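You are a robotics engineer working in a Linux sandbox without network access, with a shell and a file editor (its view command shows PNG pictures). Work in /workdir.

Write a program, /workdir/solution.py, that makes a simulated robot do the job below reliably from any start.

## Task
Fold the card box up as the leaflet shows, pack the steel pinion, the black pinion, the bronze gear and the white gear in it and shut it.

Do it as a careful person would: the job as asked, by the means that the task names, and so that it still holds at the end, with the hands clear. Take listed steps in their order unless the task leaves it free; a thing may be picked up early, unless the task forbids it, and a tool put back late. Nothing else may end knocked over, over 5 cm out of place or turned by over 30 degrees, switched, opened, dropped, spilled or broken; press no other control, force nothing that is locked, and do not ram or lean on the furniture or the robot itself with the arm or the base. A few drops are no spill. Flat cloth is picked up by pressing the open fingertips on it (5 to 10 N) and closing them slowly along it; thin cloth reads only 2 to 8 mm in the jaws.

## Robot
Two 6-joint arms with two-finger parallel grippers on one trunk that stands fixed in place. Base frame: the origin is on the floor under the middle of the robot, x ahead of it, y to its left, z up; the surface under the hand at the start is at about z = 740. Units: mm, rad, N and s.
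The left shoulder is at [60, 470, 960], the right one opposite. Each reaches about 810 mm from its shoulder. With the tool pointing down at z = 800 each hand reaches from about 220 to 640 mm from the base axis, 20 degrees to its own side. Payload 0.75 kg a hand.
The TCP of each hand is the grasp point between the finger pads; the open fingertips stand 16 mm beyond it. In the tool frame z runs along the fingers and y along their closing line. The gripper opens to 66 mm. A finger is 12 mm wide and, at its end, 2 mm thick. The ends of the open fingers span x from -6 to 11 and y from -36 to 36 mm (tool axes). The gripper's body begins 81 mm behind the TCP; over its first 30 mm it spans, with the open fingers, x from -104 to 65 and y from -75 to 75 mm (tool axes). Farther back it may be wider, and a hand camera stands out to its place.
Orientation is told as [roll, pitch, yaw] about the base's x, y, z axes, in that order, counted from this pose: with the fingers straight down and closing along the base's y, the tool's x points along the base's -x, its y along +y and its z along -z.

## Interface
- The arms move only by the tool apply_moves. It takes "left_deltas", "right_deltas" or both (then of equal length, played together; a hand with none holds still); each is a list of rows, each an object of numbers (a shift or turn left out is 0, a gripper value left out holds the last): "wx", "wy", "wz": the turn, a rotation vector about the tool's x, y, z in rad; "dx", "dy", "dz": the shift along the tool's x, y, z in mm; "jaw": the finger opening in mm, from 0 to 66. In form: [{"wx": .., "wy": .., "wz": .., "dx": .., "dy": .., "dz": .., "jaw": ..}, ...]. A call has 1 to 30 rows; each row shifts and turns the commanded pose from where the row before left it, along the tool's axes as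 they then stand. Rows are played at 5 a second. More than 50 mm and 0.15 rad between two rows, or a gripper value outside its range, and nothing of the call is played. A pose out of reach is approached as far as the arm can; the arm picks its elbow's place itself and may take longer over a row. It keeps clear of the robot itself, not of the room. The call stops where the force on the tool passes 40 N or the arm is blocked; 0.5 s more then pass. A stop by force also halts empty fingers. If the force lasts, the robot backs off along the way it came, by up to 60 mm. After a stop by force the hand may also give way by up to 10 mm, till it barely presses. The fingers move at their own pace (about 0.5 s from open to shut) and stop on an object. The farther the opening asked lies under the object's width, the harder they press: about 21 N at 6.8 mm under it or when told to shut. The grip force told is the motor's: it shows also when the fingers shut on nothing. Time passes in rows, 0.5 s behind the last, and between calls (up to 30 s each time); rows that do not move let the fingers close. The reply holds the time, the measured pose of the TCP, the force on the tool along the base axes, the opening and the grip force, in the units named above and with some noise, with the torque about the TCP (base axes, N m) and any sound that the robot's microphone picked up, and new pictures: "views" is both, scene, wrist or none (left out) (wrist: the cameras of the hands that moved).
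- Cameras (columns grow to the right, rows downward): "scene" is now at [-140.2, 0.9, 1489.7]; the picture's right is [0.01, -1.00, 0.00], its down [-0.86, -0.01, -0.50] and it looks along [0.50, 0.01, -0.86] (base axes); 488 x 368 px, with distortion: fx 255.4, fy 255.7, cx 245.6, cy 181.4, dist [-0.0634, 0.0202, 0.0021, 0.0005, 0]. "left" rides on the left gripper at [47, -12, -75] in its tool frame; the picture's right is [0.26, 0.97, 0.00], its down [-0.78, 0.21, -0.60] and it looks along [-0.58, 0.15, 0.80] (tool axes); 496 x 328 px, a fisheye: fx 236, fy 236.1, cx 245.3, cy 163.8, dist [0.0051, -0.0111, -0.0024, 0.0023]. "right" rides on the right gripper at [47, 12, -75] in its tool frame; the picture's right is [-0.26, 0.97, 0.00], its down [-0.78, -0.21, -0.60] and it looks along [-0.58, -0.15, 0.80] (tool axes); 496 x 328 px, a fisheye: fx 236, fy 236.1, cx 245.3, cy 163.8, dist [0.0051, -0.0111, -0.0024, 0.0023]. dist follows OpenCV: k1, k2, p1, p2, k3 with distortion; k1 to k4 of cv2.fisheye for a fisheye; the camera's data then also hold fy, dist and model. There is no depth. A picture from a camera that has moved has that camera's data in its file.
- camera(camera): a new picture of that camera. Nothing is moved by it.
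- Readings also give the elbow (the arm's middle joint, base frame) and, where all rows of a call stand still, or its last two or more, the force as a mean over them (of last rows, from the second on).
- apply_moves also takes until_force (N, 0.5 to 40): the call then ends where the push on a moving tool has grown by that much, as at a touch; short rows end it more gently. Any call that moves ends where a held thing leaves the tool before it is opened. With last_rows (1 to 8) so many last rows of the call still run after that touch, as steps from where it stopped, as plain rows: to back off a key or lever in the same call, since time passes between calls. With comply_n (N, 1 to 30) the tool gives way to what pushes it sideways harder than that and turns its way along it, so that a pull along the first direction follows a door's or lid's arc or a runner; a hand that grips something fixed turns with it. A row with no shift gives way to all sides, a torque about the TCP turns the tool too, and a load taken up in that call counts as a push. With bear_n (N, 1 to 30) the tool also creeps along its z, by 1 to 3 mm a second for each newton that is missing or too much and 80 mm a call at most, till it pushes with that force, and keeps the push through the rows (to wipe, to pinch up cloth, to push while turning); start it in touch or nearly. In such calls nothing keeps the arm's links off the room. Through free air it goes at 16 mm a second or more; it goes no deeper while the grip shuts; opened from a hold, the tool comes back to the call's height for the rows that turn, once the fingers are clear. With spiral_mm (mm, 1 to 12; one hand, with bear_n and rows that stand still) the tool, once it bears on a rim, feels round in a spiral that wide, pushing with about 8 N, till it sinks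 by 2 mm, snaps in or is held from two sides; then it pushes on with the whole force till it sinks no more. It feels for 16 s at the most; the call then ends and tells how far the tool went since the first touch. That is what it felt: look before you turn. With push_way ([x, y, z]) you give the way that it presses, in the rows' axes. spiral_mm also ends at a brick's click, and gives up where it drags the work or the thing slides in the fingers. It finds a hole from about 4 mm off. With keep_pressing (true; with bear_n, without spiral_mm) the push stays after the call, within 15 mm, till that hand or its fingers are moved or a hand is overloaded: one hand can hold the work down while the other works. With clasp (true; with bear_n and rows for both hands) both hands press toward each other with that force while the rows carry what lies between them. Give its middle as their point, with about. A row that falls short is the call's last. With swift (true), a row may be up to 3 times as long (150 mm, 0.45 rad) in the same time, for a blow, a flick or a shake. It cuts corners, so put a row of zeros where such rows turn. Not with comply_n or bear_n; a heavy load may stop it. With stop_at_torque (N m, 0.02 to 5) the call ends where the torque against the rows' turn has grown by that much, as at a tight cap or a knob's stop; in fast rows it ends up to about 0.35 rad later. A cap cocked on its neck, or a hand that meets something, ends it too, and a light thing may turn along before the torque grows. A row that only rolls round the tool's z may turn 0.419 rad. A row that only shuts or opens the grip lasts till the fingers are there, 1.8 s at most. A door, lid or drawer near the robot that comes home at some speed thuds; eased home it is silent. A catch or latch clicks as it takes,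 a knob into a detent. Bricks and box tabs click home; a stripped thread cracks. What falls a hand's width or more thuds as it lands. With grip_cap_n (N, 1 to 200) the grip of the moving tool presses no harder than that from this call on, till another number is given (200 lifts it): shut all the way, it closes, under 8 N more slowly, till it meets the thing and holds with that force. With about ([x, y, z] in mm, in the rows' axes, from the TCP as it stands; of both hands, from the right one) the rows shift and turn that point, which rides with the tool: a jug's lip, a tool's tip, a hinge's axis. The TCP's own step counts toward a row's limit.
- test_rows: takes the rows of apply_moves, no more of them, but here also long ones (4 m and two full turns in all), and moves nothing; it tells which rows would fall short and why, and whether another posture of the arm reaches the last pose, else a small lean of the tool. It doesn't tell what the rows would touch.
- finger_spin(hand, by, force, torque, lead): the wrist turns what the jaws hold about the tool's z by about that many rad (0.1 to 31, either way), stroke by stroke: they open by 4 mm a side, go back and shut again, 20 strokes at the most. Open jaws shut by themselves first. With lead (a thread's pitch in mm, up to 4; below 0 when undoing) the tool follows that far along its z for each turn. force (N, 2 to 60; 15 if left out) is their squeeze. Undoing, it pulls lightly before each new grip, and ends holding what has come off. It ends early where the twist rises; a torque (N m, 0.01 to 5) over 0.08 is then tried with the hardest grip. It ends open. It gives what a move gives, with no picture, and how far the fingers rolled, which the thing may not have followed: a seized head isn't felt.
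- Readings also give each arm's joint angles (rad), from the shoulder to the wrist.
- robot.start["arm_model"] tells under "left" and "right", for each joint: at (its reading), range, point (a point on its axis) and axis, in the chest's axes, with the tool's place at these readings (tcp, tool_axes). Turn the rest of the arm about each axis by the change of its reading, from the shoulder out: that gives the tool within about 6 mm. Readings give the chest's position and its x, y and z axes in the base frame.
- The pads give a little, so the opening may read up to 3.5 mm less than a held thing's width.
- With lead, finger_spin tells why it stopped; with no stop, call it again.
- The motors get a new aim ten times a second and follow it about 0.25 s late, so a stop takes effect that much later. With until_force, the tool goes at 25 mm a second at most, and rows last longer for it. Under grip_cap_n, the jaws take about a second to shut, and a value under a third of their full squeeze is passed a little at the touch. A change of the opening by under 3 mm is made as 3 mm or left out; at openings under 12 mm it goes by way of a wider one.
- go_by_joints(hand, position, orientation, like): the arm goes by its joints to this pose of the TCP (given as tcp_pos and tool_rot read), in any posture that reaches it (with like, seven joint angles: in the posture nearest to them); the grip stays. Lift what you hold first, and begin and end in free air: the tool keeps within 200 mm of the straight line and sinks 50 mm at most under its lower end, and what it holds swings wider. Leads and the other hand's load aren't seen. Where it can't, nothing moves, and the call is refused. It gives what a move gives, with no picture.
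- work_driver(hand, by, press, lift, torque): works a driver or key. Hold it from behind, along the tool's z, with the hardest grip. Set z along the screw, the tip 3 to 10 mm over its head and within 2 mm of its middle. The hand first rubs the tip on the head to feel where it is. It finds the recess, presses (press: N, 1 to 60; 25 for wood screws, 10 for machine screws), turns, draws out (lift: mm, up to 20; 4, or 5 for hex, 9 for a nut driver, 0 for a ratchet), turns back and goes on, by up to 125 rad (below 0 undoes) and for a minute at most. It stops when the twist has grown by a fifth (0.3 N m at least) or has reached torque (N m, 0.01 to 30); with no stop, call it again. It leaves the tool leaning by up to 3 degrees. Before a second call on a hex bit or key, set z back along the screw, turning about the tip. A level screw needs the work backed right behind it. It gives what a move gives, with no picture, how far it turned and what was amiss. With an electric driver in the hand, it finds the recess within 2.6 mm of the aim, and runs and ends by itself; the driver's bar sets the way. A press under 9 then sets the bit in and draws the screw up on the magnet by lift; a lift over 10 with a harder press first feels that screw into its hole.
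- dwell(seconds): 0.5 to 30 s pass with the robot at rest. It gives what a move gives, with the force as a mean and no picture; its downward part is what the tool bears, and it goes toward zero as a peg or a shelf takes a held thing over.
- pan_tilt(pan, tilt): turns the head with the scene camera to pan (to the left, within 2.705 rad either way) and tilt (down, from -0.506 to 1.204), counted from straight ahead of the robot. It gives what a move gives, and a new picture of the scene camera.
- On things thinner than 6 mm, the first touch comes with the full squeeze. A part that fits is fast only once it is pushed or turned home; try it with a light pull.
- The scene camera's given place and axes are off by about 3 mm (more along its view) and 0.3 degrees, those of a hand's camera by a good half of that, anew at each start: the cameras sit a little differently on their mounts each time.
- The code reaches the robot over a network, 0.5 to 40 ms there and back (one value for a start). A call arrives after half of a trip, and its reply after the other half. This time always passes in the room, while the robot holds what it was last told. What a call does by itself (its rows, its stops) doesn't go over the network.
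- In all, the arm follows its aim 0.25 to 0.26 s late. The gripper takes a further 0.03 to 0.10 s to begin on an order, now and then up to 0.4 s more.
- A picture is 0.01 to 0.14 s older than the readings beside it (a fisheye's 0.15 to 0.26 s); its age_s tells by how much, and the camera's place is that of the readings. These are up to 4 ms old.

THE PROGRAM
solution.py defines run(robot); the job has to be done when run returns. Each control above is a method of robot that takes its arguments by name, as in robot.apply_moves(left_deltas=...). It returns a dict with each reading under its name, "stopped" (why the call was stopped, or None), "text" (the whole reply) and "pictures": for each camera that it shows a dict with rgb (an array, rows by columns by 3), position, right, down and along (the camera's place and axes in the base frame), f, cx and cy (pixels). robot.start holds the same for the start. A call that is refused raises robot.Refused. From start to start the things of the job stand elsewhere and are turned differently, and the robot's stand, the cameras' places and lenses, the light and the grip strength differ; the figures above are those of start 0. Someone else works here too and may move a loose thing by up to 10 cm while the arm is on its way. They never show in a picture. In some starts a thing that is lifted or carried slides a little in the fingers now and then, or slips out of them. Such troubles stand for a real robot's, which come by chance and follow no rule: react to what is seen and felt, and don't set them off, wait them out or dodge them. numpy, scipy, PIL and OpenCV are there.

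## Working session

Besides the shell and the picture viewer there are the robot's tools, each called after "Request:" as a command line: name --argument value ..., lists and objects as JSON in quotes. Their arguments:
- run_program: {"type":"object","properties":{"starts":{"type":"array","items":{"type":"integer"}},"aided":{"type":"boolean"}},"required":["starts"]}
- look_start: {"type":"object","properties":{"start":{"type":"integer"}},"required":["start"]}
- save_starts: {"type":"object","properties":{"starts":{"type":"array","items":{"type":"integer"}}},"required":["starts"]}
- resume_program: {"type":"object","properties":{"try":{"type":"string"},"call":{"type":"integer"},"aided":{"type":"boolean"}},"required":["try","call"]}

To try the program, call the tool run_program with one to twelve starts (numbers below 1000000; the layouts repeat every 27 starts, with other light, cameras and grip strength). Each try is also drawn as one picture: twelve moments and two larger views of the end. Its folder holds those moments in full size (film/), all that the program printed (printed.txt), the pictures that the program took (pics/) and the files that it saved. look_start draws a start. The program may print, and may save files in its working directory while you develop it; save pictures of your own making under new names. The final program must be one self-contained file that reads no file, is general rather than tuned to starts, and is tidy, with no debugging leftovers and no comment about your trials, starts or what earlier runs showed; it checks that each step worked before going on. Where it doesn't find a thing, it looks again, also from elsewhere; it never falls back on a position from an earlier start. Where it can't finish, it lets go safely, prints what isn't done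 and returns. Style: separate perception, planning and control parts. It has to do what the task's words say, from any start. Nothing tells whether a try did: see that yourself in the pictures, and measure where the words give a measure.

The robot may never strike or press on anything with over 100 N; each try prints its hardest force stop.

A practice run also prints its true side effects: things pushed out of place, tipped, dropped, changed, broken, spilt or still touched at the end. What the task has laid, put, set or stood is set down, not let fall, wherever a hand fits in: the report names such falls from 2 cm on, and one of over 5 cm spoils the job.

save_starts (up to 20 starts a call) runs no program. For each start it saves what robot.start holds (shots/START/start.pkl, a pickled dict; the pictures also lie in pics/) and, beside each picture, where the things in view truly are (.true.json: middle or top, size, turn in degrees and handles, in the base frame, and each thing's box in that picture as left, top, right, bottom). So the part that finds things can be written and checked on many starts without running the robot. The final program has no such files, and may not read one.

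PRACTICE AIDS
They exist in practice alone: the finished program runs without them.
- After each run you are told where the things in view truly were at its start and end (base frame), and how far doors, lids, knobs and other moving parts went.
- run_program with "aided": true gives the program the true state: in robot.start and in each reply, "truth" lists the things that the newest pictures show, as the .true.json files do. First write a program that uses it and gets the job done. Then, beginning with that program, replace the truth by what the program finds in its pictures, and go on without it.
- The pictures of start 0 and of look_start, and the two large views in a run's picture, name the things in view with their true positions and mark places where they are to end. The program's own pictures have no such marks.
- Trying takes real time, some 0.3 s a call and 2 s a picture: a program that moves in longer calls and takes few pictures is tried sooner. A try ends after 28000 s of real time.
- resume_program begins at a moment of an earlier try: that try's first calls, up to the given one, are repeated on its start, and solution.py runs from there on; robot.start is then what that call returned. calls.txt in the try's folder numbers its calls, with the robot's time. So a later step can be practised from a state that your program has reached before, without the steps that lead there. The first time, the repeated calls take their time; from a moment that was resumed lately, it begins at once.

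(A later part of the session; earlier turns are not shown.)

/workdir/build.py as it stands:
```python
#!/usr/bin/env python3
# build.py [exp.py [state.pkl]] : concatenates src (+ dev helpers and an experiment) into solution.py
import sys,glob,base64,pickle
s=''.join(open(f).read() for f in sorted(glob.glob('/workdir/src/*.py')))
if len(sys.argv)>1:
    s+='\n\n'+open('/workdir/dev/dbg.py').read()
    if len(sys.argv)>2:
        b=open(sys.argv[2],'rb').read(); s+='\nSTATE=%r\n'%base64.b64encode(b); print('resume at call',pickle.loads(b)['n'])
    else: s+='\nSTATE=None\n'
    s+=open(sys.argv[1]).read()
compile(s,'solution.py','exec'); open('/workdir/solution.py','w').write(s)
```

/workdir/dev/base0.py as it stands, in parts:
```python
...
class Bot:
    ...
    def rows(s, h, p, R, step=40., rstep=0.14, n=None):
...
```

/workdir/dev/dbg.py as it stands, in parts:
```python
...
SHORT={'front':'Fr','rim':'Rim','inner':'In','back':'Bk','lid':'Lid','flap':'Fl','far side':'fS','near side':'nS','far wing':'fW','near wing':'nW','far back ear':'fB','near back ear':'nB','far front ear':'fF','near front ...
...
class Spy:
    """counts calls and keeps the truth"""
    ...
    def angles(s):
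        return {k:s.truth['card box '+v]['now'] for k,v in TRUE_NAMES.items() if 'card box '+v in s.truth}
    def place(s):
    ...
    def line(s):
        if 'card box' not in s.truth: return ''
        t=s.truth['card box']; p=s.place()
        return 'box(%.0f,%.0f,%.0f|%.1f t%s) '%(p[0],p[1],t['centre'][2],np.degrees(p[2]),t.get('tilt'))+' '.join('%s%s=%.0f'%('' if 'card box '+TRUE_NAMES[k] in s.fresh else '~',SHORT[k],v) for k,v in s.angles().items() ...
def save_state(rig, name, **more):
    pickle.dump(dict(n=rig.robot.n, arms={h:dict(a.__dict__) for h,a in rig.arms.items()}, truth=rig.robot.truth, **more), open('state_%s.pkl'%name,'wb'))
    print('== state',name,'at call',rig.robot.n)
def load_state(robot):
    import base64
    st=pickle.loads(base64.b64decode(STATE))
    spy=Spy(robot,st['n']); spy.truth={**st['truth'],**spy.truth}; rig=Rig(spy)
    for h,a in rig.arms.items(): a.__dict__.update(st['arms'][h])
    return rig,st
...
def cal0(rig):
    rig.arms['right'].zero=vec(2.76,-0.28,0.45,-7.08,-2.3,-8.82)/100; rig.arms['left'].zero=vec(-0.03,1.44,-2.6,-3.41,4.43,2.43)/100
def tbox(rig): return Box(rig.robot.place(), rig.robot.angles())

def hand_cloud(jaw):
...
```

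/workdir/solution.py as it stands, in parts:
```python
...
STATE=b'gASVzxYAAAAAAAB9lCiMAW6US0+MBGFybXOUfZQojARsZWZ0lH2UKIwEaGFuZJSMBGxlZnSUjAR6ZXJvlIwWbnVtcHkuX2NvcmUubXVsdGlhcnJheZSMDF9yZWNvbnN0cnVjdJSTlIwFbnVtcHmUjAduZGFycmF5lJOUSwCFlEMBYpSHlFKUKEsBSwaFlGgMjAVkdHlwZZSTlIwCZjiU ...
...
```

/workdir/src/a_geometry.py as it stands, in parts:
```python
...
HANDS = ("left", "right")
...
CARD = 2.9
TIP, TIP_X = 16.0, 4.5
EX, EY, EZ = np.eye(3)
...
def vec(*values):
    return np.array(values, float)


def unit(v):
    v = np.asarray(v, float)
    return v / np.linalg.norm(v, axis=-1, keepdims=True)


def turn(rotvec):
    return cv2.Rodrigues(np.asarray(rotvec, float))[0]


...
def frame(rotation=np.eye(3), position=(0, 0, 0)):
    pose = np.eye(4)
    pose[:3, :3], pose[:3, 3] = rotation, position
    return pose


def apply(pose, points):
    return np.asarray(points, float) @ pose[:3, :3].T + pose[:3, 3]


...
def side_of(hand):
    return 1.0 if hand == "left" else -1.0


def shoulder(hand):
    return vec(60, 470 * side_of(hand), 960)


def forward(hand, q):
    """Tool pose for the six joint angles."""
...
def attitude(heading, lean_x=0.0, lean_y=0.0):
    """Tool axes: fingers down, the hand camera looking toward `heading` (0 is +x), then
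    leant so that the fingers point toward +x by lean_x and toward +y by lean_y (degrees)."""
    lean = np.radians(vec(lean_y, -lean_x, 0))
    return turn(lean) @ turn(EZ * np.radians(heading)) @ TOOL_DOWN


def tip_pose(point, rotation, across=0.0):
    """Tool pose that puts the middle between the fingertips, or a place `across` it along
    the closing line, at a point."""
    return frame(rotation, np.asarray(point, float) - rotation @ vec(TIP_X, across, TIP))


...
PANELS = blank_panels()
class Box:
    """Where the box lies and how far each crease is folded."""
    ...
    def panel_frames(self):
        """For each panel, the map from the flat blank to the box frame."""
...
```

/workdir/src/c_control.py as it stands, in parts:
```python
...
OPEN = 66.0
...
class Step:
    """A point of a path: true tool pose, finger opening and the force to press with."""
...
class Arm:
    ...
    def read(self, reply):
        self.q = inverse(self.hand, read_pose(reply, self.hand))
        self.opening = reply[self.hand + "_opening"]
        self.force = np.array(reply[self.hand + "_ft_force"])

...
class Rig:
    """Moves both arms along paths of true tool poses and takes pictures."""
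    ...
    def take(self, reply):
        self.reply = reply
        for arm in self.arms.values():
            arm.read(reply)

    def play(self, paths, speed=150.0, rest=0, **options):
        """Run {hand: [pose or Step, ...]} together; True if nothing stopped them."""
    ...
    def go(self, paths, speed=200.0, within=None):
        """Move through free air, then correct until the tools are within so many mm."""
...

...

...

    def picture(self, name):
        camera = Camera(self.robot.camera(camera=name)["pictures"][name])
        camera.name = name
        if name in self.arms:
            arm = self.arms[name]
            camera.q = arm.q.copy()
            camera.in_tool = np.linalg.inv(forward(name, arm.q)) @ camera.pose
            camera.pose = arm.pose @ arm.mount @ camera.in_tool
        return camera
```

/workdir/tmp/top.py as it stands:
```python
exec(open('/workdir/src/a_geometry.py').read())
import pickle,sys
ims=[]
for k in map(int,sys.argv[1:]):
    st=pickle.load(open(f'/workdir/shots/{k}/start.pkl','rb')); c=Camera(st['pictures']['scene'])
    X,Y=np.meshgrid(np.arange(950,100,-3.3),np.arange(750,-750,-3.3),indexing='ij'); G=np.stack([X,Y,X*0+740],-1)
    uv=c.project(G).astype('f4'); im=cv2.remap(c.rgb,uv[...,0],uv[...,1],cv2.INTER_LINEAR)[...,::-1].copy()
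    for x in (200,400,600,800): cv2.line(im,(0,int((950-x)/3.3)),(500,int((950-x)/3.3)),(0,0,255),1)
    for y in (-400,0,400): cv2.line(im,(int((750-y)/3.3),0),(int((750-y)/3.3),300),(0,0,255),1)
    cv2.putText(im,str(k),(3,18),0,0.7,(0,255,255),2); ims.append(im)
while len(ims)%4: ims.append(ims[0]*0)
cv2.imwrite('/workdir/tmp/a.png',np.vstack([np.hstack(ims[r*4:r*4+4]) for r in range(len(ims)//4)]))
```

View /workdir/tmp/a.png

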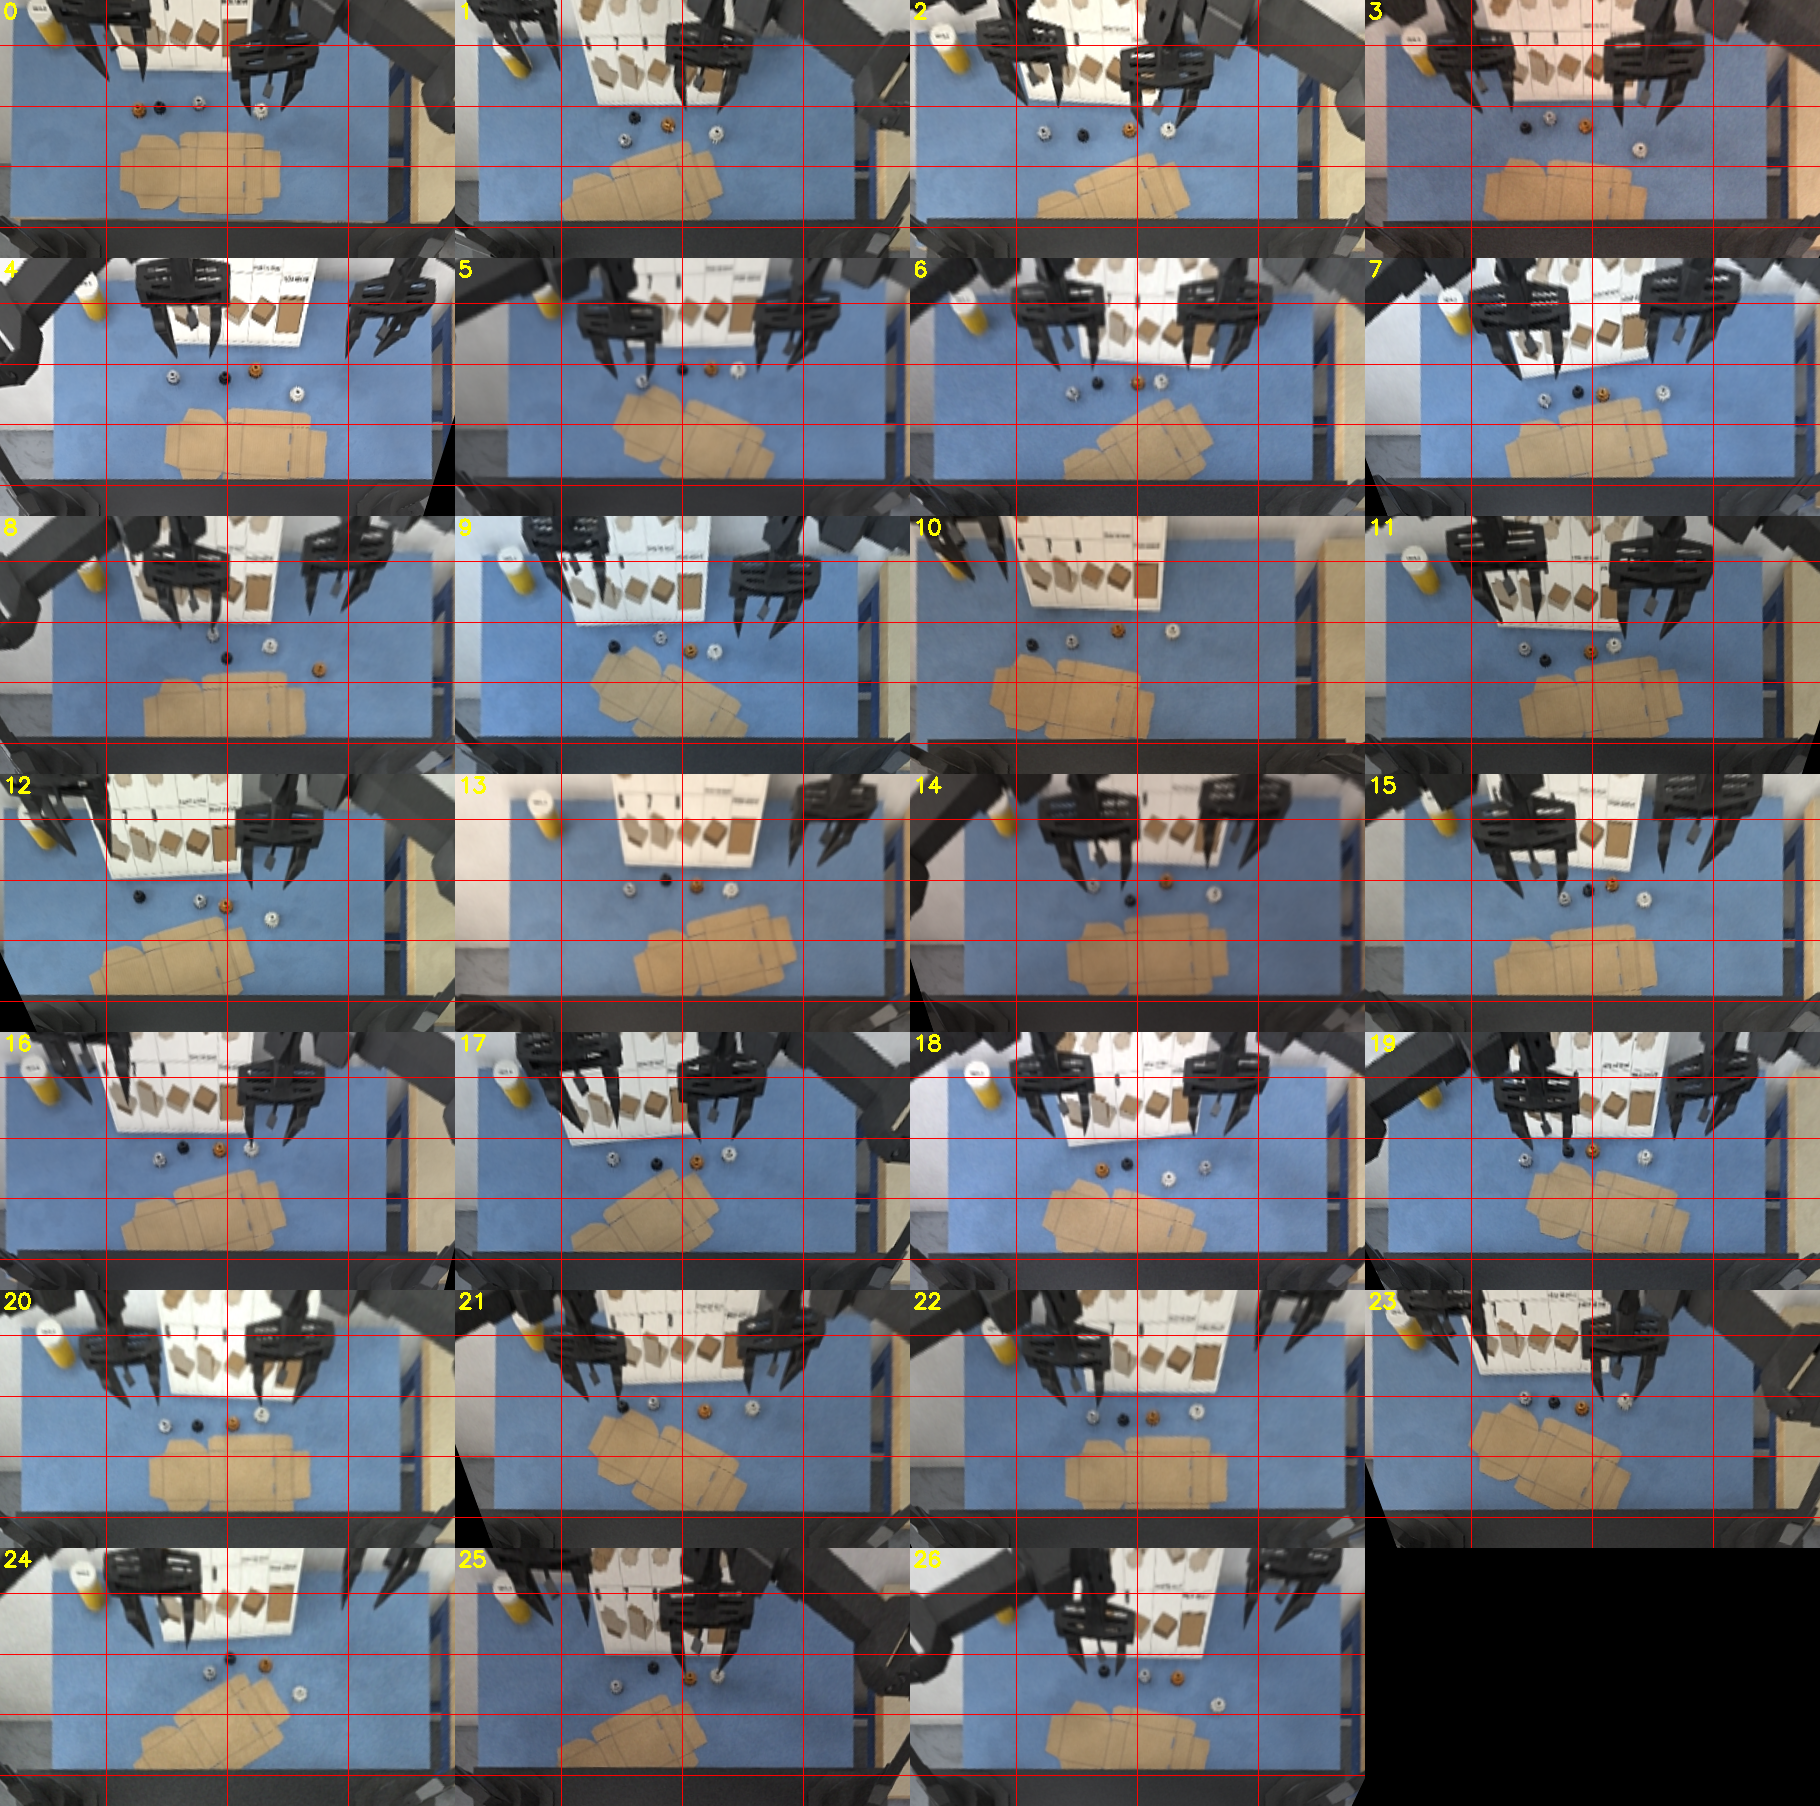

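```bash
cd /workdir
python3 - <<'EOF'
s=open('/workdir/src/c_control.py').read()
s=s.replace('''    def picture(self, name):''','''    def touch(self, paths, force=6.0):
        """End the paths just over a surface and settle the fingertips on it."""
        self.play({hand: path + [Step(push=-force * EZ)] for hand, path in paths.items()}, 60, rest=1)
        for hand in paths:
            self.arms[hand].goal = self.arms[hand].q.copy()

    def wait(self, seconds):
        self.take(self.robot.dwell(seconds=seconds))

    def picture(self, name):''')
open('/workdir/src/c_control.py','w').write(s)
EOF
cat > src/d_plan.py <<'EOF'


# ----------------------------------------------------------------------------
# Planning: tool paths in the box frame
# ----------------------------------------------------------------------------
SIDES = {"near": -1, "far": 1}
FREE = np.zeros(3)


def at(box, point, rotation, finger=None, jaw=None, push=None):
    """A step with the fingertips' middle, or the tip on the side `finger`, at a point."""
    across = 0.0 if finger is None else np.sign(rotation[:, 1] @ finger) * jaw / 2
    force = None if push is None else box.pose[:3, :3] @ np.asarray(push, float)
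    return Step(box.pose @ tip_pose(point, rotation, across), jaw, force)


def swung(out, degrees):
    """Direction of a panel that lay along `out` and is raised, and the way that it moves."""
    a = np.radians(degrees)
    return out * np.cos(a) + EZ * np.sin(a), EZ * np.cos(a) - out * np.sin(a)


def holder_attitude(hand, lean):
    s = side_of(hand)
    return attitude(-90 * s, 0, -lean * s)


class Folder:
    def __init__(self, rig):
        self.rig = rig
        self.box = None

    def tip(self, hand, finger=None):
        arm = self.rig.arms[hand]
        pose = np.linalg.inv(self.box.pose) @ arm.pose
        across = 0.0 if finger is None else np.sign(pose[:3, 1] @ finger) * arm.jaw / 2
        return apply(pose, (TIP_X, across, TIP))

    def hold(self, hand, x, y, rotation, force, high=70):
        rig, box = self.rig, self.box
        rig.go({hand: [at(box, (x, y, high), rotation, jaw=0), at(box, (x, y, 16), rotation)]})
        rig.touch({hand: [at(box, (x, y, 7), rotation)]})
        rig.play({hand: [Step(push=-force * EZ)]}, 100)

    def release(self, hand, rise=80):
        arm = self.rig.arms[hand]
        lifted = frame(position=EZ * rise) @ arm.target
        self.rig.play({hand: [Step(push=FREE), lifted]}, 150)

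    def fold_side(self, name):
        rig, box, out = self.rig, self.box, EX * SIDES[name]
        y = -12
        rotation = attitude(90, -5 * out[0], 42)
        hinge = 81.5 * out + y * EY

        def finger(point, push=None, jaw=OPEN):
            return at(box, point, rotation, out, jaw, push)

        edge = hinge + 53.5 * out
        rig.go({"right": [finger(edge + 9 * out + 80 * EZ), finger(edge + 9 * out + 15 * EZ)]}, within=2)
        rig.touch({"right": [finger(edge + 9 * out + 6 * EZ)]}, 5)
        level = self.tip("right", out)[2]
        self.note("touched", "right", out)
        hinge = hinge + level * EZ
        brace = box.pose[:3, :3] @ (12 * out) - 25 * EZ
        rig.play({"right": [finger(hinge + 53.5 * out, -2 * EZ), finger(hinge + 53.5 * out, -16 * out - EZ)],
                  "left": [Step(), Step(), Step(), Step(push=brace)]}, 50, rest=1)
        self.note("braced", "right", out)
        lift = [finger(hinge + 53.5 * swung(out, a)[0], -16 * swung(out, a)[0]) for a in range(5, 46, 5)]
        rig.play({"right": lift}, 50, rest=1)
        self.note("lifted", "right", out)
        sweep = []
        for a in range(60, 141, 10):
            along, way = swung(out, a)
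            sweep.append(finger(hinge + 42 * along - 1.5 * way, (8 if a < 70 else 5) * way,
                                np.interp(a, (60, 110), (OPEN, 24))))
        rig.play({"right": sweep, "left": [Step(push=brace * vec(0.3, 0.3, 1))]}, 80, rest=1)
        self.note("swept", "right", out)
        rig.wait(6)
        self.note("held", "right", out)
        back = []
        for a in (125, 110, 95, 80, 70):
            along, way = swung(out, a)
            back.append(finger(hinge + 44 * along - 1.5 * way, FREE, np.interp(a, (80, 125), (50, 24))))
        rig.play({"right": back + [finger(hinge + 20 * out + 85 * EZ, jaw=50)],
                  "left": [Step(push=-20 * EZ)]}, 150)
        self.note("left", "right", out)

    def fold_ear(self, name, end):
        rig, box, out = self.rig, self.box, EX * SIDES[name]
        hand = "left" if end > 0 else "right"
        rotation = attitude(90 * end, 0, -12 * end)
        tilt = np.radians(90 - box.angles[name + " side"])
        depth = 36

        def finger(angle, gap, z=depth, jaw=None, radius=36):
            a = np.radians(angle)
            point = ((81.5 + 50 * np.sin(tilt)) * out + 78.2 * end * EY + z * EZ
                     + radius * (end * EY * np.cos(a) - out * np.sin(a))
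                     + gap * (end * EY * np.sin(a) + out * np.cos(a)))
            jaw = max(0, 108 - point @ out) if jaw is None else jaw
            return at(box, point, rotation, -out, min(jaw, OPEN))

        rig.go({hand: [finger(0, 22, 85), finger(0, 22)]})
        self.note("beside", hand, -out)
        sweep = [finger(a, np.interp(a, (0, 90, 135), (9, 10, 5))) for a in range(0, 136, 15)]
        rig.play({hand: sweep}, 80, rest=1)
        self.note("swept", hand, -out)
        for jaw in (16,):
            point = (81.5 + depth * np.sin(tilt) + 1.5) * out + (78.2 - 33) * end * EY + depth * EZ
            rig.play({hand: [at(box, point, rotation, out, jaw)]}, 40, rest=2)
            self.note("pinched", hand, -out)
        rig.wait(6)
        self.note("held", hand, -out)
        rig.play({hand: [finger(120, 5), finger(100, 10), finger(80, 12), finger(80, 12, 85)]}, 120)
        self.note("left", hand, -out)

    def note(self, *args):
        pass
EOF
cat > dev/dry.py <<'EOF'
# offline kinematic dry run: python3 dev/dry.py dev/eX.py  (experiment defines script(F))
import sys,glob,pickle
exec(''.join(open(f).read() for f in sorted(glob.glob('/workdir/src/*.py')))); exec(open('/workdir/dev/dbg.py').read())
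from scipy.spatial import cKDTree
DRY=True; STATE=None
def arm_cloud(h,q,jaw):
    T=forward(h,q); C=hand_cloud(round(jaw/4)*4); P=apply(T,C); w=T[:3,3]-200*T[:3,2]
    r=turn(EZ*-side_of(h)*q[0])@turn(EY*q[1]); e=shoulder(h)+r@vec(59.5,0,300)
    u=unit(e-w); a=unit(np.cross(u,EZ)); b=np.cross(u,a)
    F=np.array([w+u*s+32*(a*np.cos(t)+b*np.sin(t)) for s in np.arange(0,300,15) for t in np.arange(8)*np.pi/4])
    return np.vstack([P,F]),np.r_[C[:,2],np.full(len(F),-300)]
import functools; hand_cloud=functools.lru_cache(None)(hand_cloud)
def panel_gap(box,P):
    out={}; Fr=box.panel_frames()
    for n,(_,_,_,o) in PANELS.items():
        L=apply(np.linalg.inv(box.pose@Fr[n]),P); o=np.array(o); lo,hi=np.r_[o.min(0),0],np.r_[o.max(0),CARD]
        out[n]=np.linalg.norm(np.maximum(0,np.maximum(lo-L,L-hi)),axis=1)
    return out
class DryRig(Rig):
    def __init__(s):
        super().__init__(type('R',(),dict(start=pickle.load(open('/workdir/shots/0/start.pkl','rb')),n=0))()); s.log=[]; s.time=0
        for a in s.arms.values():
            def aim_for(q,push,a=a,f=a.aim_for):
                r=f(q,push); a.q=q.copy(); a.opening=a.jaw; a.trace=getattr(a,'trace',[])+[(q.copy(),a.jaw)]; return r
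            a.aim_for=aim_for
    def _send(s,rows,options):
        n=max(len(getattr(s.arms[h],'trace',[])) for h in rows); s.time+=len(next(iter(rows.values())))/5+0.6
        for k in range(n): s.log.append({h:(a.trace[k] if h in rows else (a.q,a.jaw)) for h,a in s.arms.items()})
        for a in s.arms.values(): a.trace=[]
        s.reply=dict(stopped=None,text=''); return True
    def wait(s,t): s.time+=t
    def picture(s,n): return None
class DryFolder(Folder):
    def note(s,label,*a):
        rig=s.rig; hh=pl=tb=999; reach=0; near={}; q4=[9,0]; roll=0
        for row in rig.log:
            C={h:arm_cloud(h,*row[h]) for h in HANDS}
            hh=min(hh,cKDTree(C['left'][0]).query(C['right'][0],distance_upper_bound=100)[0].min())
            for h,(P,z) in C.items():
                pl=min(pl,np.maximum(P[:,0]-165,P[:,2]-845).min()); tb=min(tb,P[z<-30,2].min()-740); q=row[h][0]
                T=forward(h,q); reach=max(reach,np.linalg.norm(T[:3,3]-200*T[:3,2]-shoulder(h))); q4=[min(q4[0],q[4]),max(q4[1],q[4])]; roll=max(roll,abs(q[3]),abs(q[5]))
                for n,d in panel_gap(s.box,P).items():
                    for part,m in (('tip',z>-20),('body',z<=-20)):
                        if d[m].min()<(6 if part=='tip' else 12): k=h[0]+part+':'+SHORT.get(n,n); near[k]=min(near.get(k,99),d[m].min())
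        if rig.log: print('%-10s t%3.0f hands %3.0f plate %3.0f table %3.0f reach %3.0f q4 %.1f-%.1f roll %.1f'%(label,rig.time,min(hh,100),pl,tb,reach,*q4,roll),' '.join('%s=%.0f'%kv for kv in near.items()))
        rig.log=[]
    def look(s,angles=None,place=None):
        s.box=Box(s.box.place if place is None else place,{**s.box.angles,**(angles or {})})
    def mark(s,name): pass
exec(open(sys.argv[1]).read())
F=DryFolder(DryRig()); F.box=Box((365,0,0)); script(F)
EOF
cat >> dev/dbg.py <<'EOF'
DRY=False
class TrueFolder(Folder):
    def note(s,label,hand=None,finger=None):
        o=''
        if hand:
            a=s.rig.arms[hand]; e=s.box.pose[:3,:3].T@(apply(a.pose,EZ*TIP)-apply(a.target,EZ*TIP)); o='%s%s e%s F%s j%.0f'%(hand[0].upper(),s.tip(hand,finger).round(),e.round(),a.force.round(),a.opening)
        print('#%d'%s.rig.robot.n,label,o.replace('. ',' ').replace('.]',']'),s.rig.robot.line())
    def look(s,angles=None,place=None):
        s.rig.picture('scene'); s.box=tbox(s.rig)
    def mark(s,name): save_state(s.rig,name)
def run(robot):
    if STATE: rig,st=load_state(robot)
    else: rig=Rig(Spy(robot)); cal0(rig)
    F=TrueFolder(rig); F.box=tbox(rig)
    try: script(F)
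    finally:
        for n in ('scene','left','right'): rig.picture(n)
        F.note('end'); F.mark('end')
EOF
cat > dev/e1.py <<'EOF'
def script(F):
    rig=F.rig
    rig.go({'right':[at(F.box,(-60,-200,100),attitude(90,0,20))]})
    h=holder_attitude('left',42)
    F.hold('left',0,12,h,6); F.note('hold','left')
    rig.play({'left':[frame(position=vec(365,0,0)-vec(*F.box.place[:2],0))@rig.arms['left'].target]},60,rest=1)
    F.release('left',20); F.look()
    F.hold('left',0,12,h,25,20); F.note('hold','left')
    F.fold_side('near'); F.look({'near side':82}); F.mark('near')
    rig.go({'right':[at(F.box,(0,-110,110),attitude(90,0,42))]}); F.note('via')
    F.fold_side('far'); F.look({'far side':82}); F.mark('far')
    rig.go({'right':[at(F.box,(0,-160,110),attitude(90,0,20))]}); F.release('left',90); F.note('via'); F.look(); F.mark('sides')
    rig.go({'left':[at(F.box,(0,120,120),attitude(180,0,-20)),at(F.box,(0,120,120),attitude(90,0,-20))],'right':[at(F.box,(0,-160,110),attitude(0,0,20)),at(F.box,(0,-160,110),attitude(-90,0,20))]}) if 0 else 0
    rig.go({'left':[at(F.box,(0,120,120),attitude(0,0,-20)),at(F.box,(0,120,120),attitude(90,0,-20))],'right':[at(F.box,(0,-160,110),attitude(0,0,20)),at(F.box,(0,-160,110),attitude(-90,0,20))]}); F.note('flip')
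    F.hold('left',0,50,attitude(90,0,-20),20); F.note('hold','left')
    F.fold_ear('near',-1); F.look({'near front ear':93})
    F.fold_ear('far',-1); F.look({'far front ear':93}); F.mark('fears')
EOF
python3 dev/dry.py dev/e1.py
```

```text
hold       t  9 hands 100 plate  75 table  30 reach 525 q4 0.5-1.6 roll 1.9 ltip:floor=1
hold       t 14 hands 100 plate  75 table  30 reach 443 q4 0.5-0.6 roll 1.9 ltip:floor=1
touched    t 17 hands  49 plate   2 table  28 reach 443 q4 0.3-0.5 roll 2.7 ltip:floor=1 rtip:floor=5 rtip:nS=6
braced     t 19 hands  60 plate  11 table  28 reach 443 q4 0.3-0.5 roll 2.6 ltip:floor=1 rtip:floor=5 rtip:nS=0
lifted     t 22 hands  47 plate  11 table  30 reach 443 q4 0.3-0.5 roll 2.6 ltip:floor=1 rtip:nS=5
swept      t 25 hands  22 plate  35 table  30 reach 443 q4 0.3-0.5 roll 2.2 ltip:floor=1
left       t 33 hands  29 plate  40 table  30 reach 443 q4 0.3-0.5 roll 2.2 ltip:floor=1
via        t 34 hands  51 plate  61 table  30 reach 443 q4 0.4-0.7 roll 1.9 ltip:floor=1
touched    t 37 hands  49 plate 124 table  28 reach 539 q4 0.5-0.9 roll 1.9 ltip:floor=1 rtip:floor=5 rtip:fS=6
braced     t 39 hands  60 plate 124 table  28 reach 531 q4 0.5-0.8 roll 1.9 ltip:floor=1 rtip:floor=5 rtip:fS=0
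lifted     t 42 hands  47 plate 124 table  30 reach 531 q4 0.5-0.8 roll 1.9 ltip:floor=1 rtip:fS=5
swept      t 45 hands  22 plate 124 table  30 reach 511 q4 0.5-0.8 roll 1.9 ltip:floor=1
left       t 53 hands  29 plate 124 table  30 reach 510 q4 0.5-0.8 roll 1.9 ltip:floor=1
via        t 56 hands  53 plate 124 table  30 reach 487 q4 0.5-0.8 roll 1.9 ltip:floor=1
flip       t 62 hands  96 plate 116 table 122 reach 436 q4 0.5-0.8 roll 2.1 
hold       t 66 hands 100 plate 124 table  43 reach 461 q4 0.6-0.8 roll 2.2 ltip:floor=3
beside     t 67 hands 100 plate  14 table  43 reach 458 q4 0.5-0.7 roll 2.4 ltip:floor=3
swept      t 70 hands  60 plate  21 table  43 reach 458 q4 0.5-0.7 roll 2.5 ltip:floor=3 rtip:nF=0
pinched    t 72 hands  49 plate  42 table  43 reach 458 q4 0.6-0.7 roll 2.5 ltip:floor=3 rtip:nS=0
left       t 79 hands  66 plate  42 table  43 reach 458 q4 0.6-0.7 roll 2.4 ltip:floor=3 rtip:nS=0 rtip:nF=1
beside     t 81 hands 100 plate  81 table  43 reach 522 q4 0.6-1.1 roll 2.3 ltip:floor=3
swept      t 84 hands  60 plate 124 table  43 reach 533 q4 0.6-1.0 roll 2.2 ltip:floor=3 rtip:fF=0
pinched    t 86 hands  49 plate 124 table  43 reach 538 q4 0.6-1.0 roll 2.3 ltip:floor=3 rtip:fS=0
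left       t 93 hands  66 plate 124 table  43 reach 526 q4 0.6-1.0 roll 2.2 ltip:floor=3 rtip:fS=0 rtip:fF=1
```

```bash
cd /workdir && sed -i 's/attitude(90, -5 \* out\[0\], 42)/attitude(90, -5 * out[0], 37)/; s/        y = -12/        y = -16/' src/d_plan.py && sed -i "s/holder_attitude('left',42)/holder_attitude('left',38)/; s/F.hold('left',0,12,/F.hold('left',0,14,/; s/attitude(90,0,42)/attitude(90,0,37)/" dev/e1.py && python3 dev/dry.py dev/e1.py | head -12 && ./build.py dev/e1.py
```

```text
hold       t  9 hands 100 plate  75 table  33 reach 525 q4 0.5-1.6 roll 1.7 ltip:floor=1
hold       t 14 hands 100 plate  75 table  33 reach 449 q4 0.5-0.6 roll 1.7 ltip:floor=1
touched    t 17 hands  43 plate   2 table  31 reach 449 q4 0.2-0.6 roll 2.3 ltip:floor=1 rtip:floor=6
braced     t 19 hands  59 plate  11 table  31 reach 449 q4 0.2-0.5 roll 2.2 ltip:floor=1 rtip:floor=6 rtip:nS=0
lifted     t 22 hands  39 plate  11 table  33 reach 449 q4 0.2-0.5 roll 2.2 ltip:floor=1 rtip:nS=5
swept      t 25 hands   7 plate  35 table  33 reach 449 q4 0.3-0.5 roll 1.8 ltip:floor=1
left       t 33 hands  14 plate  40 table  33 reach 449 q4 0.3-0.5 roll 1.7 ltip:floor=1
via        t 34 hands  41 plate  61 table  33 reach 449 q4 0.4-0.6 roll 1.7 ltip:floor=1
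touched    t 37 hands  43 plate 124 table  31 reach 544 q4 0.5-1.0 roll 1.7 ltip:floor=1 rtip:floor=6
braced     t 39 hands  59 plate 124 table  31 reach 537 q4 0.5-0.8 roll 1.7 ltip:floor=1 rtip:floor=6 rtip:fS=0
lifted     t 42 hands  39 plate 124 table  33 reach 537 q4 0.5-0.8 roll 1.7 ltip:floor=1 rtip:fS=5
swept      t 45 hands   7 plate 124 table  33 reach 518 q4 0.5-0.8 roll 1.7 ltip:floor=1
```

Request:
run_program --starts '[0]' --aided true

```text
start 0: the program ran to its end; ended at 99 s after 54 calls; force stops 0; side effects: sb box is still touched; picture: runs/018_start0/film.png
truly, at the start (base frame, mm): card box middle [381.0, 28.0, 741.0], turned 0.0 degrees; steel pinion middle [606.0, 103.0, 749.0], turned -39.0 degrees; card box inside top [381.0, 29.0, 743.0], turned 0.0 degrees; black pinion middle [591.0, 231.0, 749.0], turned 88.0 degrees; bronze gear middle [583.0, 299.0, 749.0], turned -73.0 degrees; white gear middle [583.0, -101.0, 749.0], turned 9.0 degrees; card box front wall middle [380.0, -81.0, 741.0], turned to -0.0 degrees (shut 90.0, open 0.0); card box wall top middle [380.0, -110.0, 741.0], turned to -0.0 degrees (shut 90.0, open 0.0); card box inner wall middle [380.0, -140.0, 741.0], turned to -0.0 degrees (shut 90.0, open 0.0); card box left front ear middle [272.0, -79.0, 741.0], turned to -0.0 degrees (shut 90.0, open 0.0); card box left side middle [273.0, 29.0, 741.0], turned to -0.0 degrees (shut 90.0, open 0.0); card box right front ear middle [488.0, -81.0, 741.0], turned to -0.0 degrees (shut 90.0, open 0.0); card box lid middle [383.0, 239.0, 741.0], turned to 0.0 degrees (shut 90.0, open 0.0); card box back wall middle [382.0, 136.0, 741.0], turned to -0.0 degrees (shut 90.0, open 0.0); card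 box right side middle [489.0, 27.0, 741.0], turned to -0.0 degrees (shut 90.0, open 0.0); card box left lid wing middle [285.0, 243.0, 741.0], turned to 0.0 degrees (shut 90.0, open 0.0)
truly, at the end (base frame, mm): card box middle [374.0, 1.0, 741.0], turned -1.0 degrees; steel pinion middle [606.0, 103.0, 749.0], turned -39.0 degrees; card box inside top [374.0, 2.0, 743.0], turned -1.0 degrees; black pinion middle [591.0, 231.0, 749.0], turned 88.0 degrees; bronze gear middle [583.0, 299.0, 749.0], turned -73.0 degrees; white gear middle [583.0, -101.0, 749.0], turned 9.0 degrees; card box back wall middle [375.0, 109.0, 741.0], turned to 0.1 degrees (shut 90.0, open 0.0); card box right front ear middle [480.0, -108.0, 751.0], turned to 0.1 degrees (shut 90.0, open 0.0); card box left back ear middle [267.0, 109.0, 742.0], turned to 0.5 degrees (shut 90.0, open 0.0); card box right back ear middle [482.0, 107.0, 751.0], turned to 0.4 degrees (shut 90.0, open 0.0); card box left side middle [266.0, 2.0, 742.0], turned to 1.2 degrees (shut 90.0, open 0.0); card box right side middle [481.0, 0.0, 751.0], turned to 20.7 degrees (shut 90.0, open 0.0); card box front wall middle [374.0, -108.0, 742.0], turned to 0.1 degrees (shut 90.0, open 0.0); card box wall top middle [373.0, -137.0, 742.0], turned to -0.0 degrees (shut 90.0, open 0.0); card box lid middle [376.0, 212.0, 742.0], turned to -0.1 degrees (shut 90.0, open 0.0); card box inner wall middle [373.0, -167.0, 742.0], turned to -0.0 degrees (shut 90.0, open 0.0)
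truly, parts that move: card box front wall turns from 90 (shut) to 0 (open) degrees: -0 at the start, -0 to 0.4 on the way, 0.1 at the end; card box wall top turns from 90 (shut) to 0 (open) degrees: -0 at the start, -0 to -0 on the way, -0 at the end; card box inner wall turns from 90 (shut) to 0 (open) degrees: -0 at the start, -0 to -0 on the way, -0 at the end; card box left front ear turns from 90 (shut) to 0 (open) degrees: -0 at the start, -0 to 0.2 on the way, 0.2 at the end; card box left side turns from 90 (shut) to 0 (open) degrees: -0 at the start, -0 to 1.2 on the way, 1.2 at the end; card box right front ear turns from 90 (shut) to 0 (open) degrees: -0 at the start, -0 to 0.2 on the way, 0.1 at the end; card box lid turns from 90 (shut) to 0 (open) degrees: 0 at the start, -0.3 to 0 on the way, -0.1 at the end; card box back wall turns from 90 (shut) to 0 (open) degrees: -0 at the start, -0 to 0.3 on the way, 0.1 at the end
#4 hold L[ 2 15  5] e[ 0 -0 -0] F[-9  8 12] j0 box(381,28,741|-0.4 t0) 
#10 hold L[ 2 16  5] e[ 0 -0 -1] F[-8  4 24] j0 box(371,4,741|-1.1 t0) 
#15 touched R[-145  -16    3] e[0 0 0] F[-3 -5  6] j66 box(371,3,741|-1.1 t0) 
#16 braced R[-142  -15    3] e[-7  2 -1] F[-25 -16  17] j66 box(371,3,741|-1.1 t0) 
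#17 lifted R[-101  -26   32] e[ 18 -11  -9] F[-1  0 -6] j66 box(373,3,741|0.4 t0) nS=1
#18 swept R[-46 -19  28] e[ 4 -3 -4] F[-6 -6  5] j24 box(373,3,741|0.4 t0) nS=1
#19 held R[-45 -19  28] e[ 6 -3 -3] F[-3 -3  5] j24 box(373,3,741|0.4 t0) nS=1
#20 left R[-102  -16   87] e[-1  0 -1] F[-1  0 -6] j50 box(374,3,741|0.4 t0) nS=1
== state near at call 21
#22 via  box(374,2,741|0.4 t0) nS=1
#26 touched R[145 -16   4] e[0 0 0] F[-7 -5  2] j66 box(374,2,741|0.4 t0) nS=1
#27 braced R[133 -17   7] e[-2 -1  2] F[17  0 -6] j66 box(373,2,741|0.2 t0) fS=2 nS=1
#28 lifted R[118 -19  42] e[-2 -4 -1] F[23  7  1] j66 box(373,2,741|-0.5 t0) fS=45 nS=1
#29 swept R[ 41 -15  28] e[-9  1 -4] F[11  8 -6] j24 box(373,2,741|-0.4 t0) fS=21 nS=1
#30 held R[ 41 -15  29] e[-9  0 -3] F[ 7  6 -5] j24 box(373,2,741|-0.4 t0) fS=21 nS=1
#31 left R[102 -14  92] e[0 2 3] F[-1  0 -6] j50 box(373,2,741|-0.4 t0) fS=21 nS=1
== state far at call 32
#34 via  box(373,3,741|-0.5 t0) fS=21 nS=1
== state sides at call 35
#36 flip  box(373,3,741|-0.7 t0) ~fS=21 ~nS=1
#39 hold L[-3 52  3] e[ 0 -0 -0] F[ 5 -4 20] j0 box(375,1,741|-0.4 t0) fS=21 nS=1
#40 beside R[-153 -116   40] e[ 0 -2  4] F[2 1 5] j0 box(375,1,741|-0.4 t0) fS=21 nS=1
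#41 swept R[-101  -57   41] e[ 2 -1  5] F[ -6 -10   2] j5 box(375,1,741|-0.4 t0) fS=21 nS=1
#42 pinched R[-101  -45   41] e[2 0 5] F[ -5 -10   2] j16 box(375,1,741|-0.4 t0) fS=21 nS=1
#43 held R[-100  -44   41] e[3 1 5] F[-4 -7  2] j16 box(375,1,741|-0.4 t0) fS=21 nS=1
#44 left R[-96 -96  89] e[2 0 4] F[-0 -1 -7] j10 box(375,1,741|-0.4 t0) fS=21 nS=1
#46 beside R[ 149 -116   40] e[-2 -1  4] F[-4 -2  2] j0 box(375,1,741|-0.4 t0) fS=21 nS=1
#47 swept R[ 99 -56  41] e[ 0 -0  5] F[-14 -12   1] j8 box(375,1,741|-0.4 t0) fS=21 nS=1
#48 pinched R[100 -45  41] e[-1 -0  5] F[-15 -13   2] j16 box(375,1,741|-0.4 t0) fS=21 nS=1
#49 held R[100 -45  41] e[-0  0  5] F[-11 -10   2] j16 box(374,1,741|-0.4 t0) fS=21 nS=1
#50 left R[ 94 -98  88] e[-1 -2  3] F[-1 -0 -6] j13 box(374,1,741|-0.4 t0) fS=21 nS=1
== state fears at call 51
#54 end  box(374,1,741|-0.4 t0) fS=21 nS=1
== state end at call 54
```

```bash
cd /workdir
python3 - <<'EOF'
s=open('/workdir/src/d_plan.py').read()
a=s.index('def holder_attitude'); b=s.index('class Folder')
s=s[:a]+'''def leaning(hand, lean, lean_x=0.0):
    """Fingers closing along x and pointing away from the hand's own side, its bulk outward."""
    s = side_of(hand)
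    return attitude(90 * s, lean_x, -lean * s)


'''+s[b:]
a=s.index('    def fold_side'); b=s.index('    def fold_ear')
s=s[:a]+'''    def pry(self, hand, holder, hinge, out, width, rotation, thrust, upto):
        """Raise a flat panel by friction on its edge; the holder's fingers rest on the floor."""
        rig, box = self.rig, self.box
        other = rig.arms[holder]

        def finger(point, push=None):
            return at(box, point, rotation, out, OPEN, push)

        foot = hinge + (width + 6) * out
        rig.go({hand: [finger(foot + 70 * EZ), finger(foot + 15 * EZ)]}, within=2)
        rig.touch({hand: [finger(foot + 6 * EZ)]}, 6)
        self.note("touched", hand, out)
        way = box.pose[:3, :3] @ out
        rig.play({holder: [Step(frame(position=11 * way) @ other.target, push=4 * way - 7 * EZ)]}, 30, rest=1)
        other.goal = other.q.copy()
        hinge = self.tip(hand, out) - width * out
        self.note("met", holder)
        rig.play({hand: [finger(hinge + width * out, -thrust * out - 2 * EZ)],
                  holder: [Step(push=0.75 * thrust * way - (9 + thrust) * EZ)]}, 50, rest=1)
        self.note("braced", hand, out)
        lift = [finger(hinge + width * swung(out, a)[0], -thrust * swung(out, a)[0])
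                for a in range(5, upto + 1, 5)]
        rig.play({hand: lift}, 50, rest=12)
        self.note("lifted", hand, out)
        top = self.tip(hand, out)
        rig.play({hand: [finger(top, FREE), finger(hinge + (width + 10) * out + (top - hinge) * EZ)],
                  holder: [Step(push=-20 * EZ)]}, 100)
        other.goal = other.q.copy()
        self.note("dropped", hand, out)
        return hinge

    def fold_side(self, name):
        rig, out = self.rig, EX * SIDES[name]
        rotation = leaning("right", 22, -5 * out[0])
        hinge = self.pry("right", "left", 81.5 * out - 10 * EY, out, 53.5, rotation, 16, 45)
        hinge = hinge - 35 * EY

        def finger(point, push=None, jaw=OPEN):
            return at(self.box, point, rotation, out, jaw, push)

        sweep = [finger(hinge + 63 * out + 6 * EZ)]
        for a in range(20, 90, 10):
            along, way = swung(out, a)
            sweep.append(finger(hinge + 53.5 * along - 12 * EZ, -7 * out if a < 50 else 4 * way,
                                np.interp(a, (50, 90), (OPEN, 30))))
        for a in range(90, 141, 10):
            along, way = swung(out, a)
            sweep.append(finger(hinge + 42 * along - 1.5 * way, (4 if a < 140 else 7) * way, 26))
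        rig.play({"right": sweep}, 70, rest=1)
        self.note("swept", "right", out)
        rig.wait(6)
        self.note("held", "right", out)
        back = []
        for a in (125, 110, 95, 80, 70):
            along, way = swung(out, a)
            back.append(finger(hinge + 44 * along - 1.5 * way, FREE, np.interp(a, (80, 125), (50, 26))))
        rig.play({"right": back + [finger(hinge + 20 * out + 85 * EZ, jaw=50)]}, 150)
        self.note("left", "right", out)

'''+s[b:]
s=s.replace("rotation = attitude(90 * end, 0, -12 * end)","rotation = leaning(hand, 12)")
open('/workdir/src/d_plan.py','w').write(s)
EOF
cat > dev/e1.py <<'EOF'
def script(F):
    rig=F.rig
    rig.go({'right':[at(F.box,(-20,-180,120),leaning('right',20))]})
    h=leaning('left',26)
    F.hold('left',0,14,h,6); F.note('hold','left')
    rig.play({'left':[frame(position=vec(368,0,0)-vec(*F.box.place[:2],0))@rig.arms['left'].target]},60,rest=1)
    F.release('left',20); F.look(); F.mark('placed')
    F.hold('left',0,14,h,7,20); F.note('hold','left')
    F.fold_side('near'); F.release('left',20); F.look({'near side':82}); F.mark('near')
    rig.go({'right':[at(F.box,(0,-110,110),leaning('right',22))]}); F.note('via')
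    F.hold('left',0,14,h,7,20); F.note('hold','left')
    F.fold_side('far'); F.release('left',20);  F.look({'far side':82}); F.mark('far')
    if not DRY: assert F.box.angles['far side']>70 and F.box.angles['near side']>70
    rig.go({'right':[at(F.box,(0,-160,110),leaning('right',20))]}); F.note('via')
    F.hold('left',0,50,leaning('left',20),20,20); F.note('hold','left')
    F.fold_ear('near',-1); F.look({'near front ear':93})
    F.fold_ear('far',-1); F.look({'far front ear':93}); F.mark('fears')
EOF
python3 dev/dry.py dev/e1.py && ./build.py dev/e1.py
```

```text
hold       t  8 hands 100 plate 104 table  39 reach 532 q4 0.6-1.6 roll 2.1 ltip:floor=2
hold       t 13 hands 100 plate 104 table  39 reach 472 q4 0.6-0.8 roll 2.0 ltip:floor=2
touched    t 17 hands  36 plate   6 table  39 reach 470 q4 0.3-0.7 roll 2.6 ltip:floor=2 rtip:nS=5
met        t 18 hands  33 plate   6 table  39 reach 467 q4 0.3-0.5 roll 2.5 ltip:floor=2 rtip:nS=5
braced     t 20 hands  33 plate   6 table  39 reach 463 q4 0.3-0.5 roll 2.5 ltip:floor=2 rtip:nS=5
lifted     t 24 hands  16 plate   6 table  39 reach 463 q4 0.3-0.5 roll 2.5 ltip:floor=2
dropped    t 26 hands  16 plate   6 table  39 reach 463 q4 0.4-0.5 roll 2.6 ltip:floor=2
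swept      t 30 hands  35 plate  -2 table  39 reach 463 q4 0.3-0.5 roll 2.5 ltip:floor=2
left       t 38 hands  39 plate  36 table  39 reach 463 q4 0.4-0.5 roll 2.4 ltip:floor=2
via        t 40 hands  47 plate  53 table  39 reach 463 q4 0.5-0.7 roll 2.4 ltip:floor=2
hold       t 43 hands 100 plate 124 table  39 reach 470 q4 0.6-0.7 roll 2.0 ltip:floor=2
touched    t 47 hands  36 plate 124 table  39 reach 574 q4 0.6-1.2 roll 2.2 ltip:floor=2 rtip:fS=5
met        t 48 hands  33 plate 130 table  39 reach 571 q4 0.6-1.0 roll 2.1 ltip:floor=2 rtip:fS=5
braced     t 49 hands  33 plate 135 table  39 reach 571 q4 0.6-1.0 roll 2.1 ltip:floor=2 rtip:fS=5
lifted     t 54 hands  16 plate 135 table  39 reach 571 q4 0.6-1.1 roll 2.1 ltip:floor=2
dropped    t 56 hands  16 plate 135 table  39 reach 579 q4 0.6-1.2 roll 2.1 ltip:floor=2
swept      t 60 hands  35 plate 135 table  39 reach 573 q4 0.6-1.1 roll 2.1 ltip:floor=2
left       t 68 hands  39 plate 135 table  39 reach 534 q4 0.6-1.1 roll 2.1 ltip:floor=2
via        t 70 hands  47 plate 124 table  39 reach 534 q4 0.6-1.1 roll 2.1 ltip:floor=2
hold       t 74 hands 100 plate 124 table  43 reach 458 q4 0.6-0.8 roll 2.1 ltip:floor=3
beside     t 75 hands 100 plate  14 table  43 reach 458 q4 0.5-0.7 roll 2.4 ltip:floor=3
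swept      t 78 hands  60 plate  21 table  43 reach 458 q4 0.5-0.7 roll 2.5 ltip:floor=3 rtip:nF=0
pinched    t 80 hands  49 plate  42 table  43 reach 458 q4 0.6-0.7 roll 2.5 ltip:floor=3 rtip:nS=0
left       t 87 hands  66 plate  42 table  43 reach 458 q4 0.6-0.7 roll 2.4 ltip:floor=3 rtip:nS=0 rtip:nF=1
beside     t 89 hands 100 plate  81 table  43 reach 522 q4 0.6-1.1 roll 2.3 ltip:floor=3
swept      t 92 hands  60 plate 124 table  43 reach 533 q4 0.6-1.0 roll 2.2 ltip:floor=3 rtip:fF=0
pinched    t 94 hands  49 plate 124 table  43 reach 538 q4 0.6-1.0 roll 2.3 ltip:floor=3 rtip:fS=0
left       t101 hands  66 plate 124 table  43 reach 526 q4 0.6-1.0 roll 2.2 ltip:floor=3 rtip:fS=0 rtip:fF=1
```

```bash
cd /workdir && cat > dev/e1.py <<'EOF'
def shift(F,x,y,h):
    F.hold('left',0,14,h,6,20)
    F.rig.play({'left':[frame(position=vec(x,y,0)-vec(*F.box.place[:2],0))@F.rig.arms['left'].target]},60,rest=1)
    F.release('left',20); F.look(place=(x,y,0))
def script(F):
    rig=F.rig
    rig.go({'right':[at(F.box,(-20,-180,120),leaning('right',20))]})
    h=leaning('left',26)
    shift(F,388,0,h); F.mark('placed')
    F.hold('left',0,16,h,7,20); F.note('hold','left')
    F.fold_side('near'); F.release('left',20); F.look({'near side':82}); F.mark('near')
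    rig.go({'right':[at(F.box,(0,-110,110),leaning('right',22))]}); F.note('via')
    shift(F,355,0,h)
    F.hold('left',0,16,h,7,20); F.note('hold','left')
    F.fold_side('far'); F.release('left',20);  F.look({'far side':82}); F.mark('far')
    if not DRY: assert F.box.angles['far side']>70 and F.box.angles['near side']>70
    rig.go({'right':[at(F.box,(0,-160,110),leaning('right',20))]}); F.note('via')
    F.hold('left',0,50,leaning('left',20),20,20); F.note('hold','left')
    F.fold_ear('near',-1); F.look({'near front ear':93})
    F.fold_ear('far',-1); F.look({'far front ear':93}); F.mark('fears')
EOF
./build.py dev/e1.py
```

```text
(no output)
```

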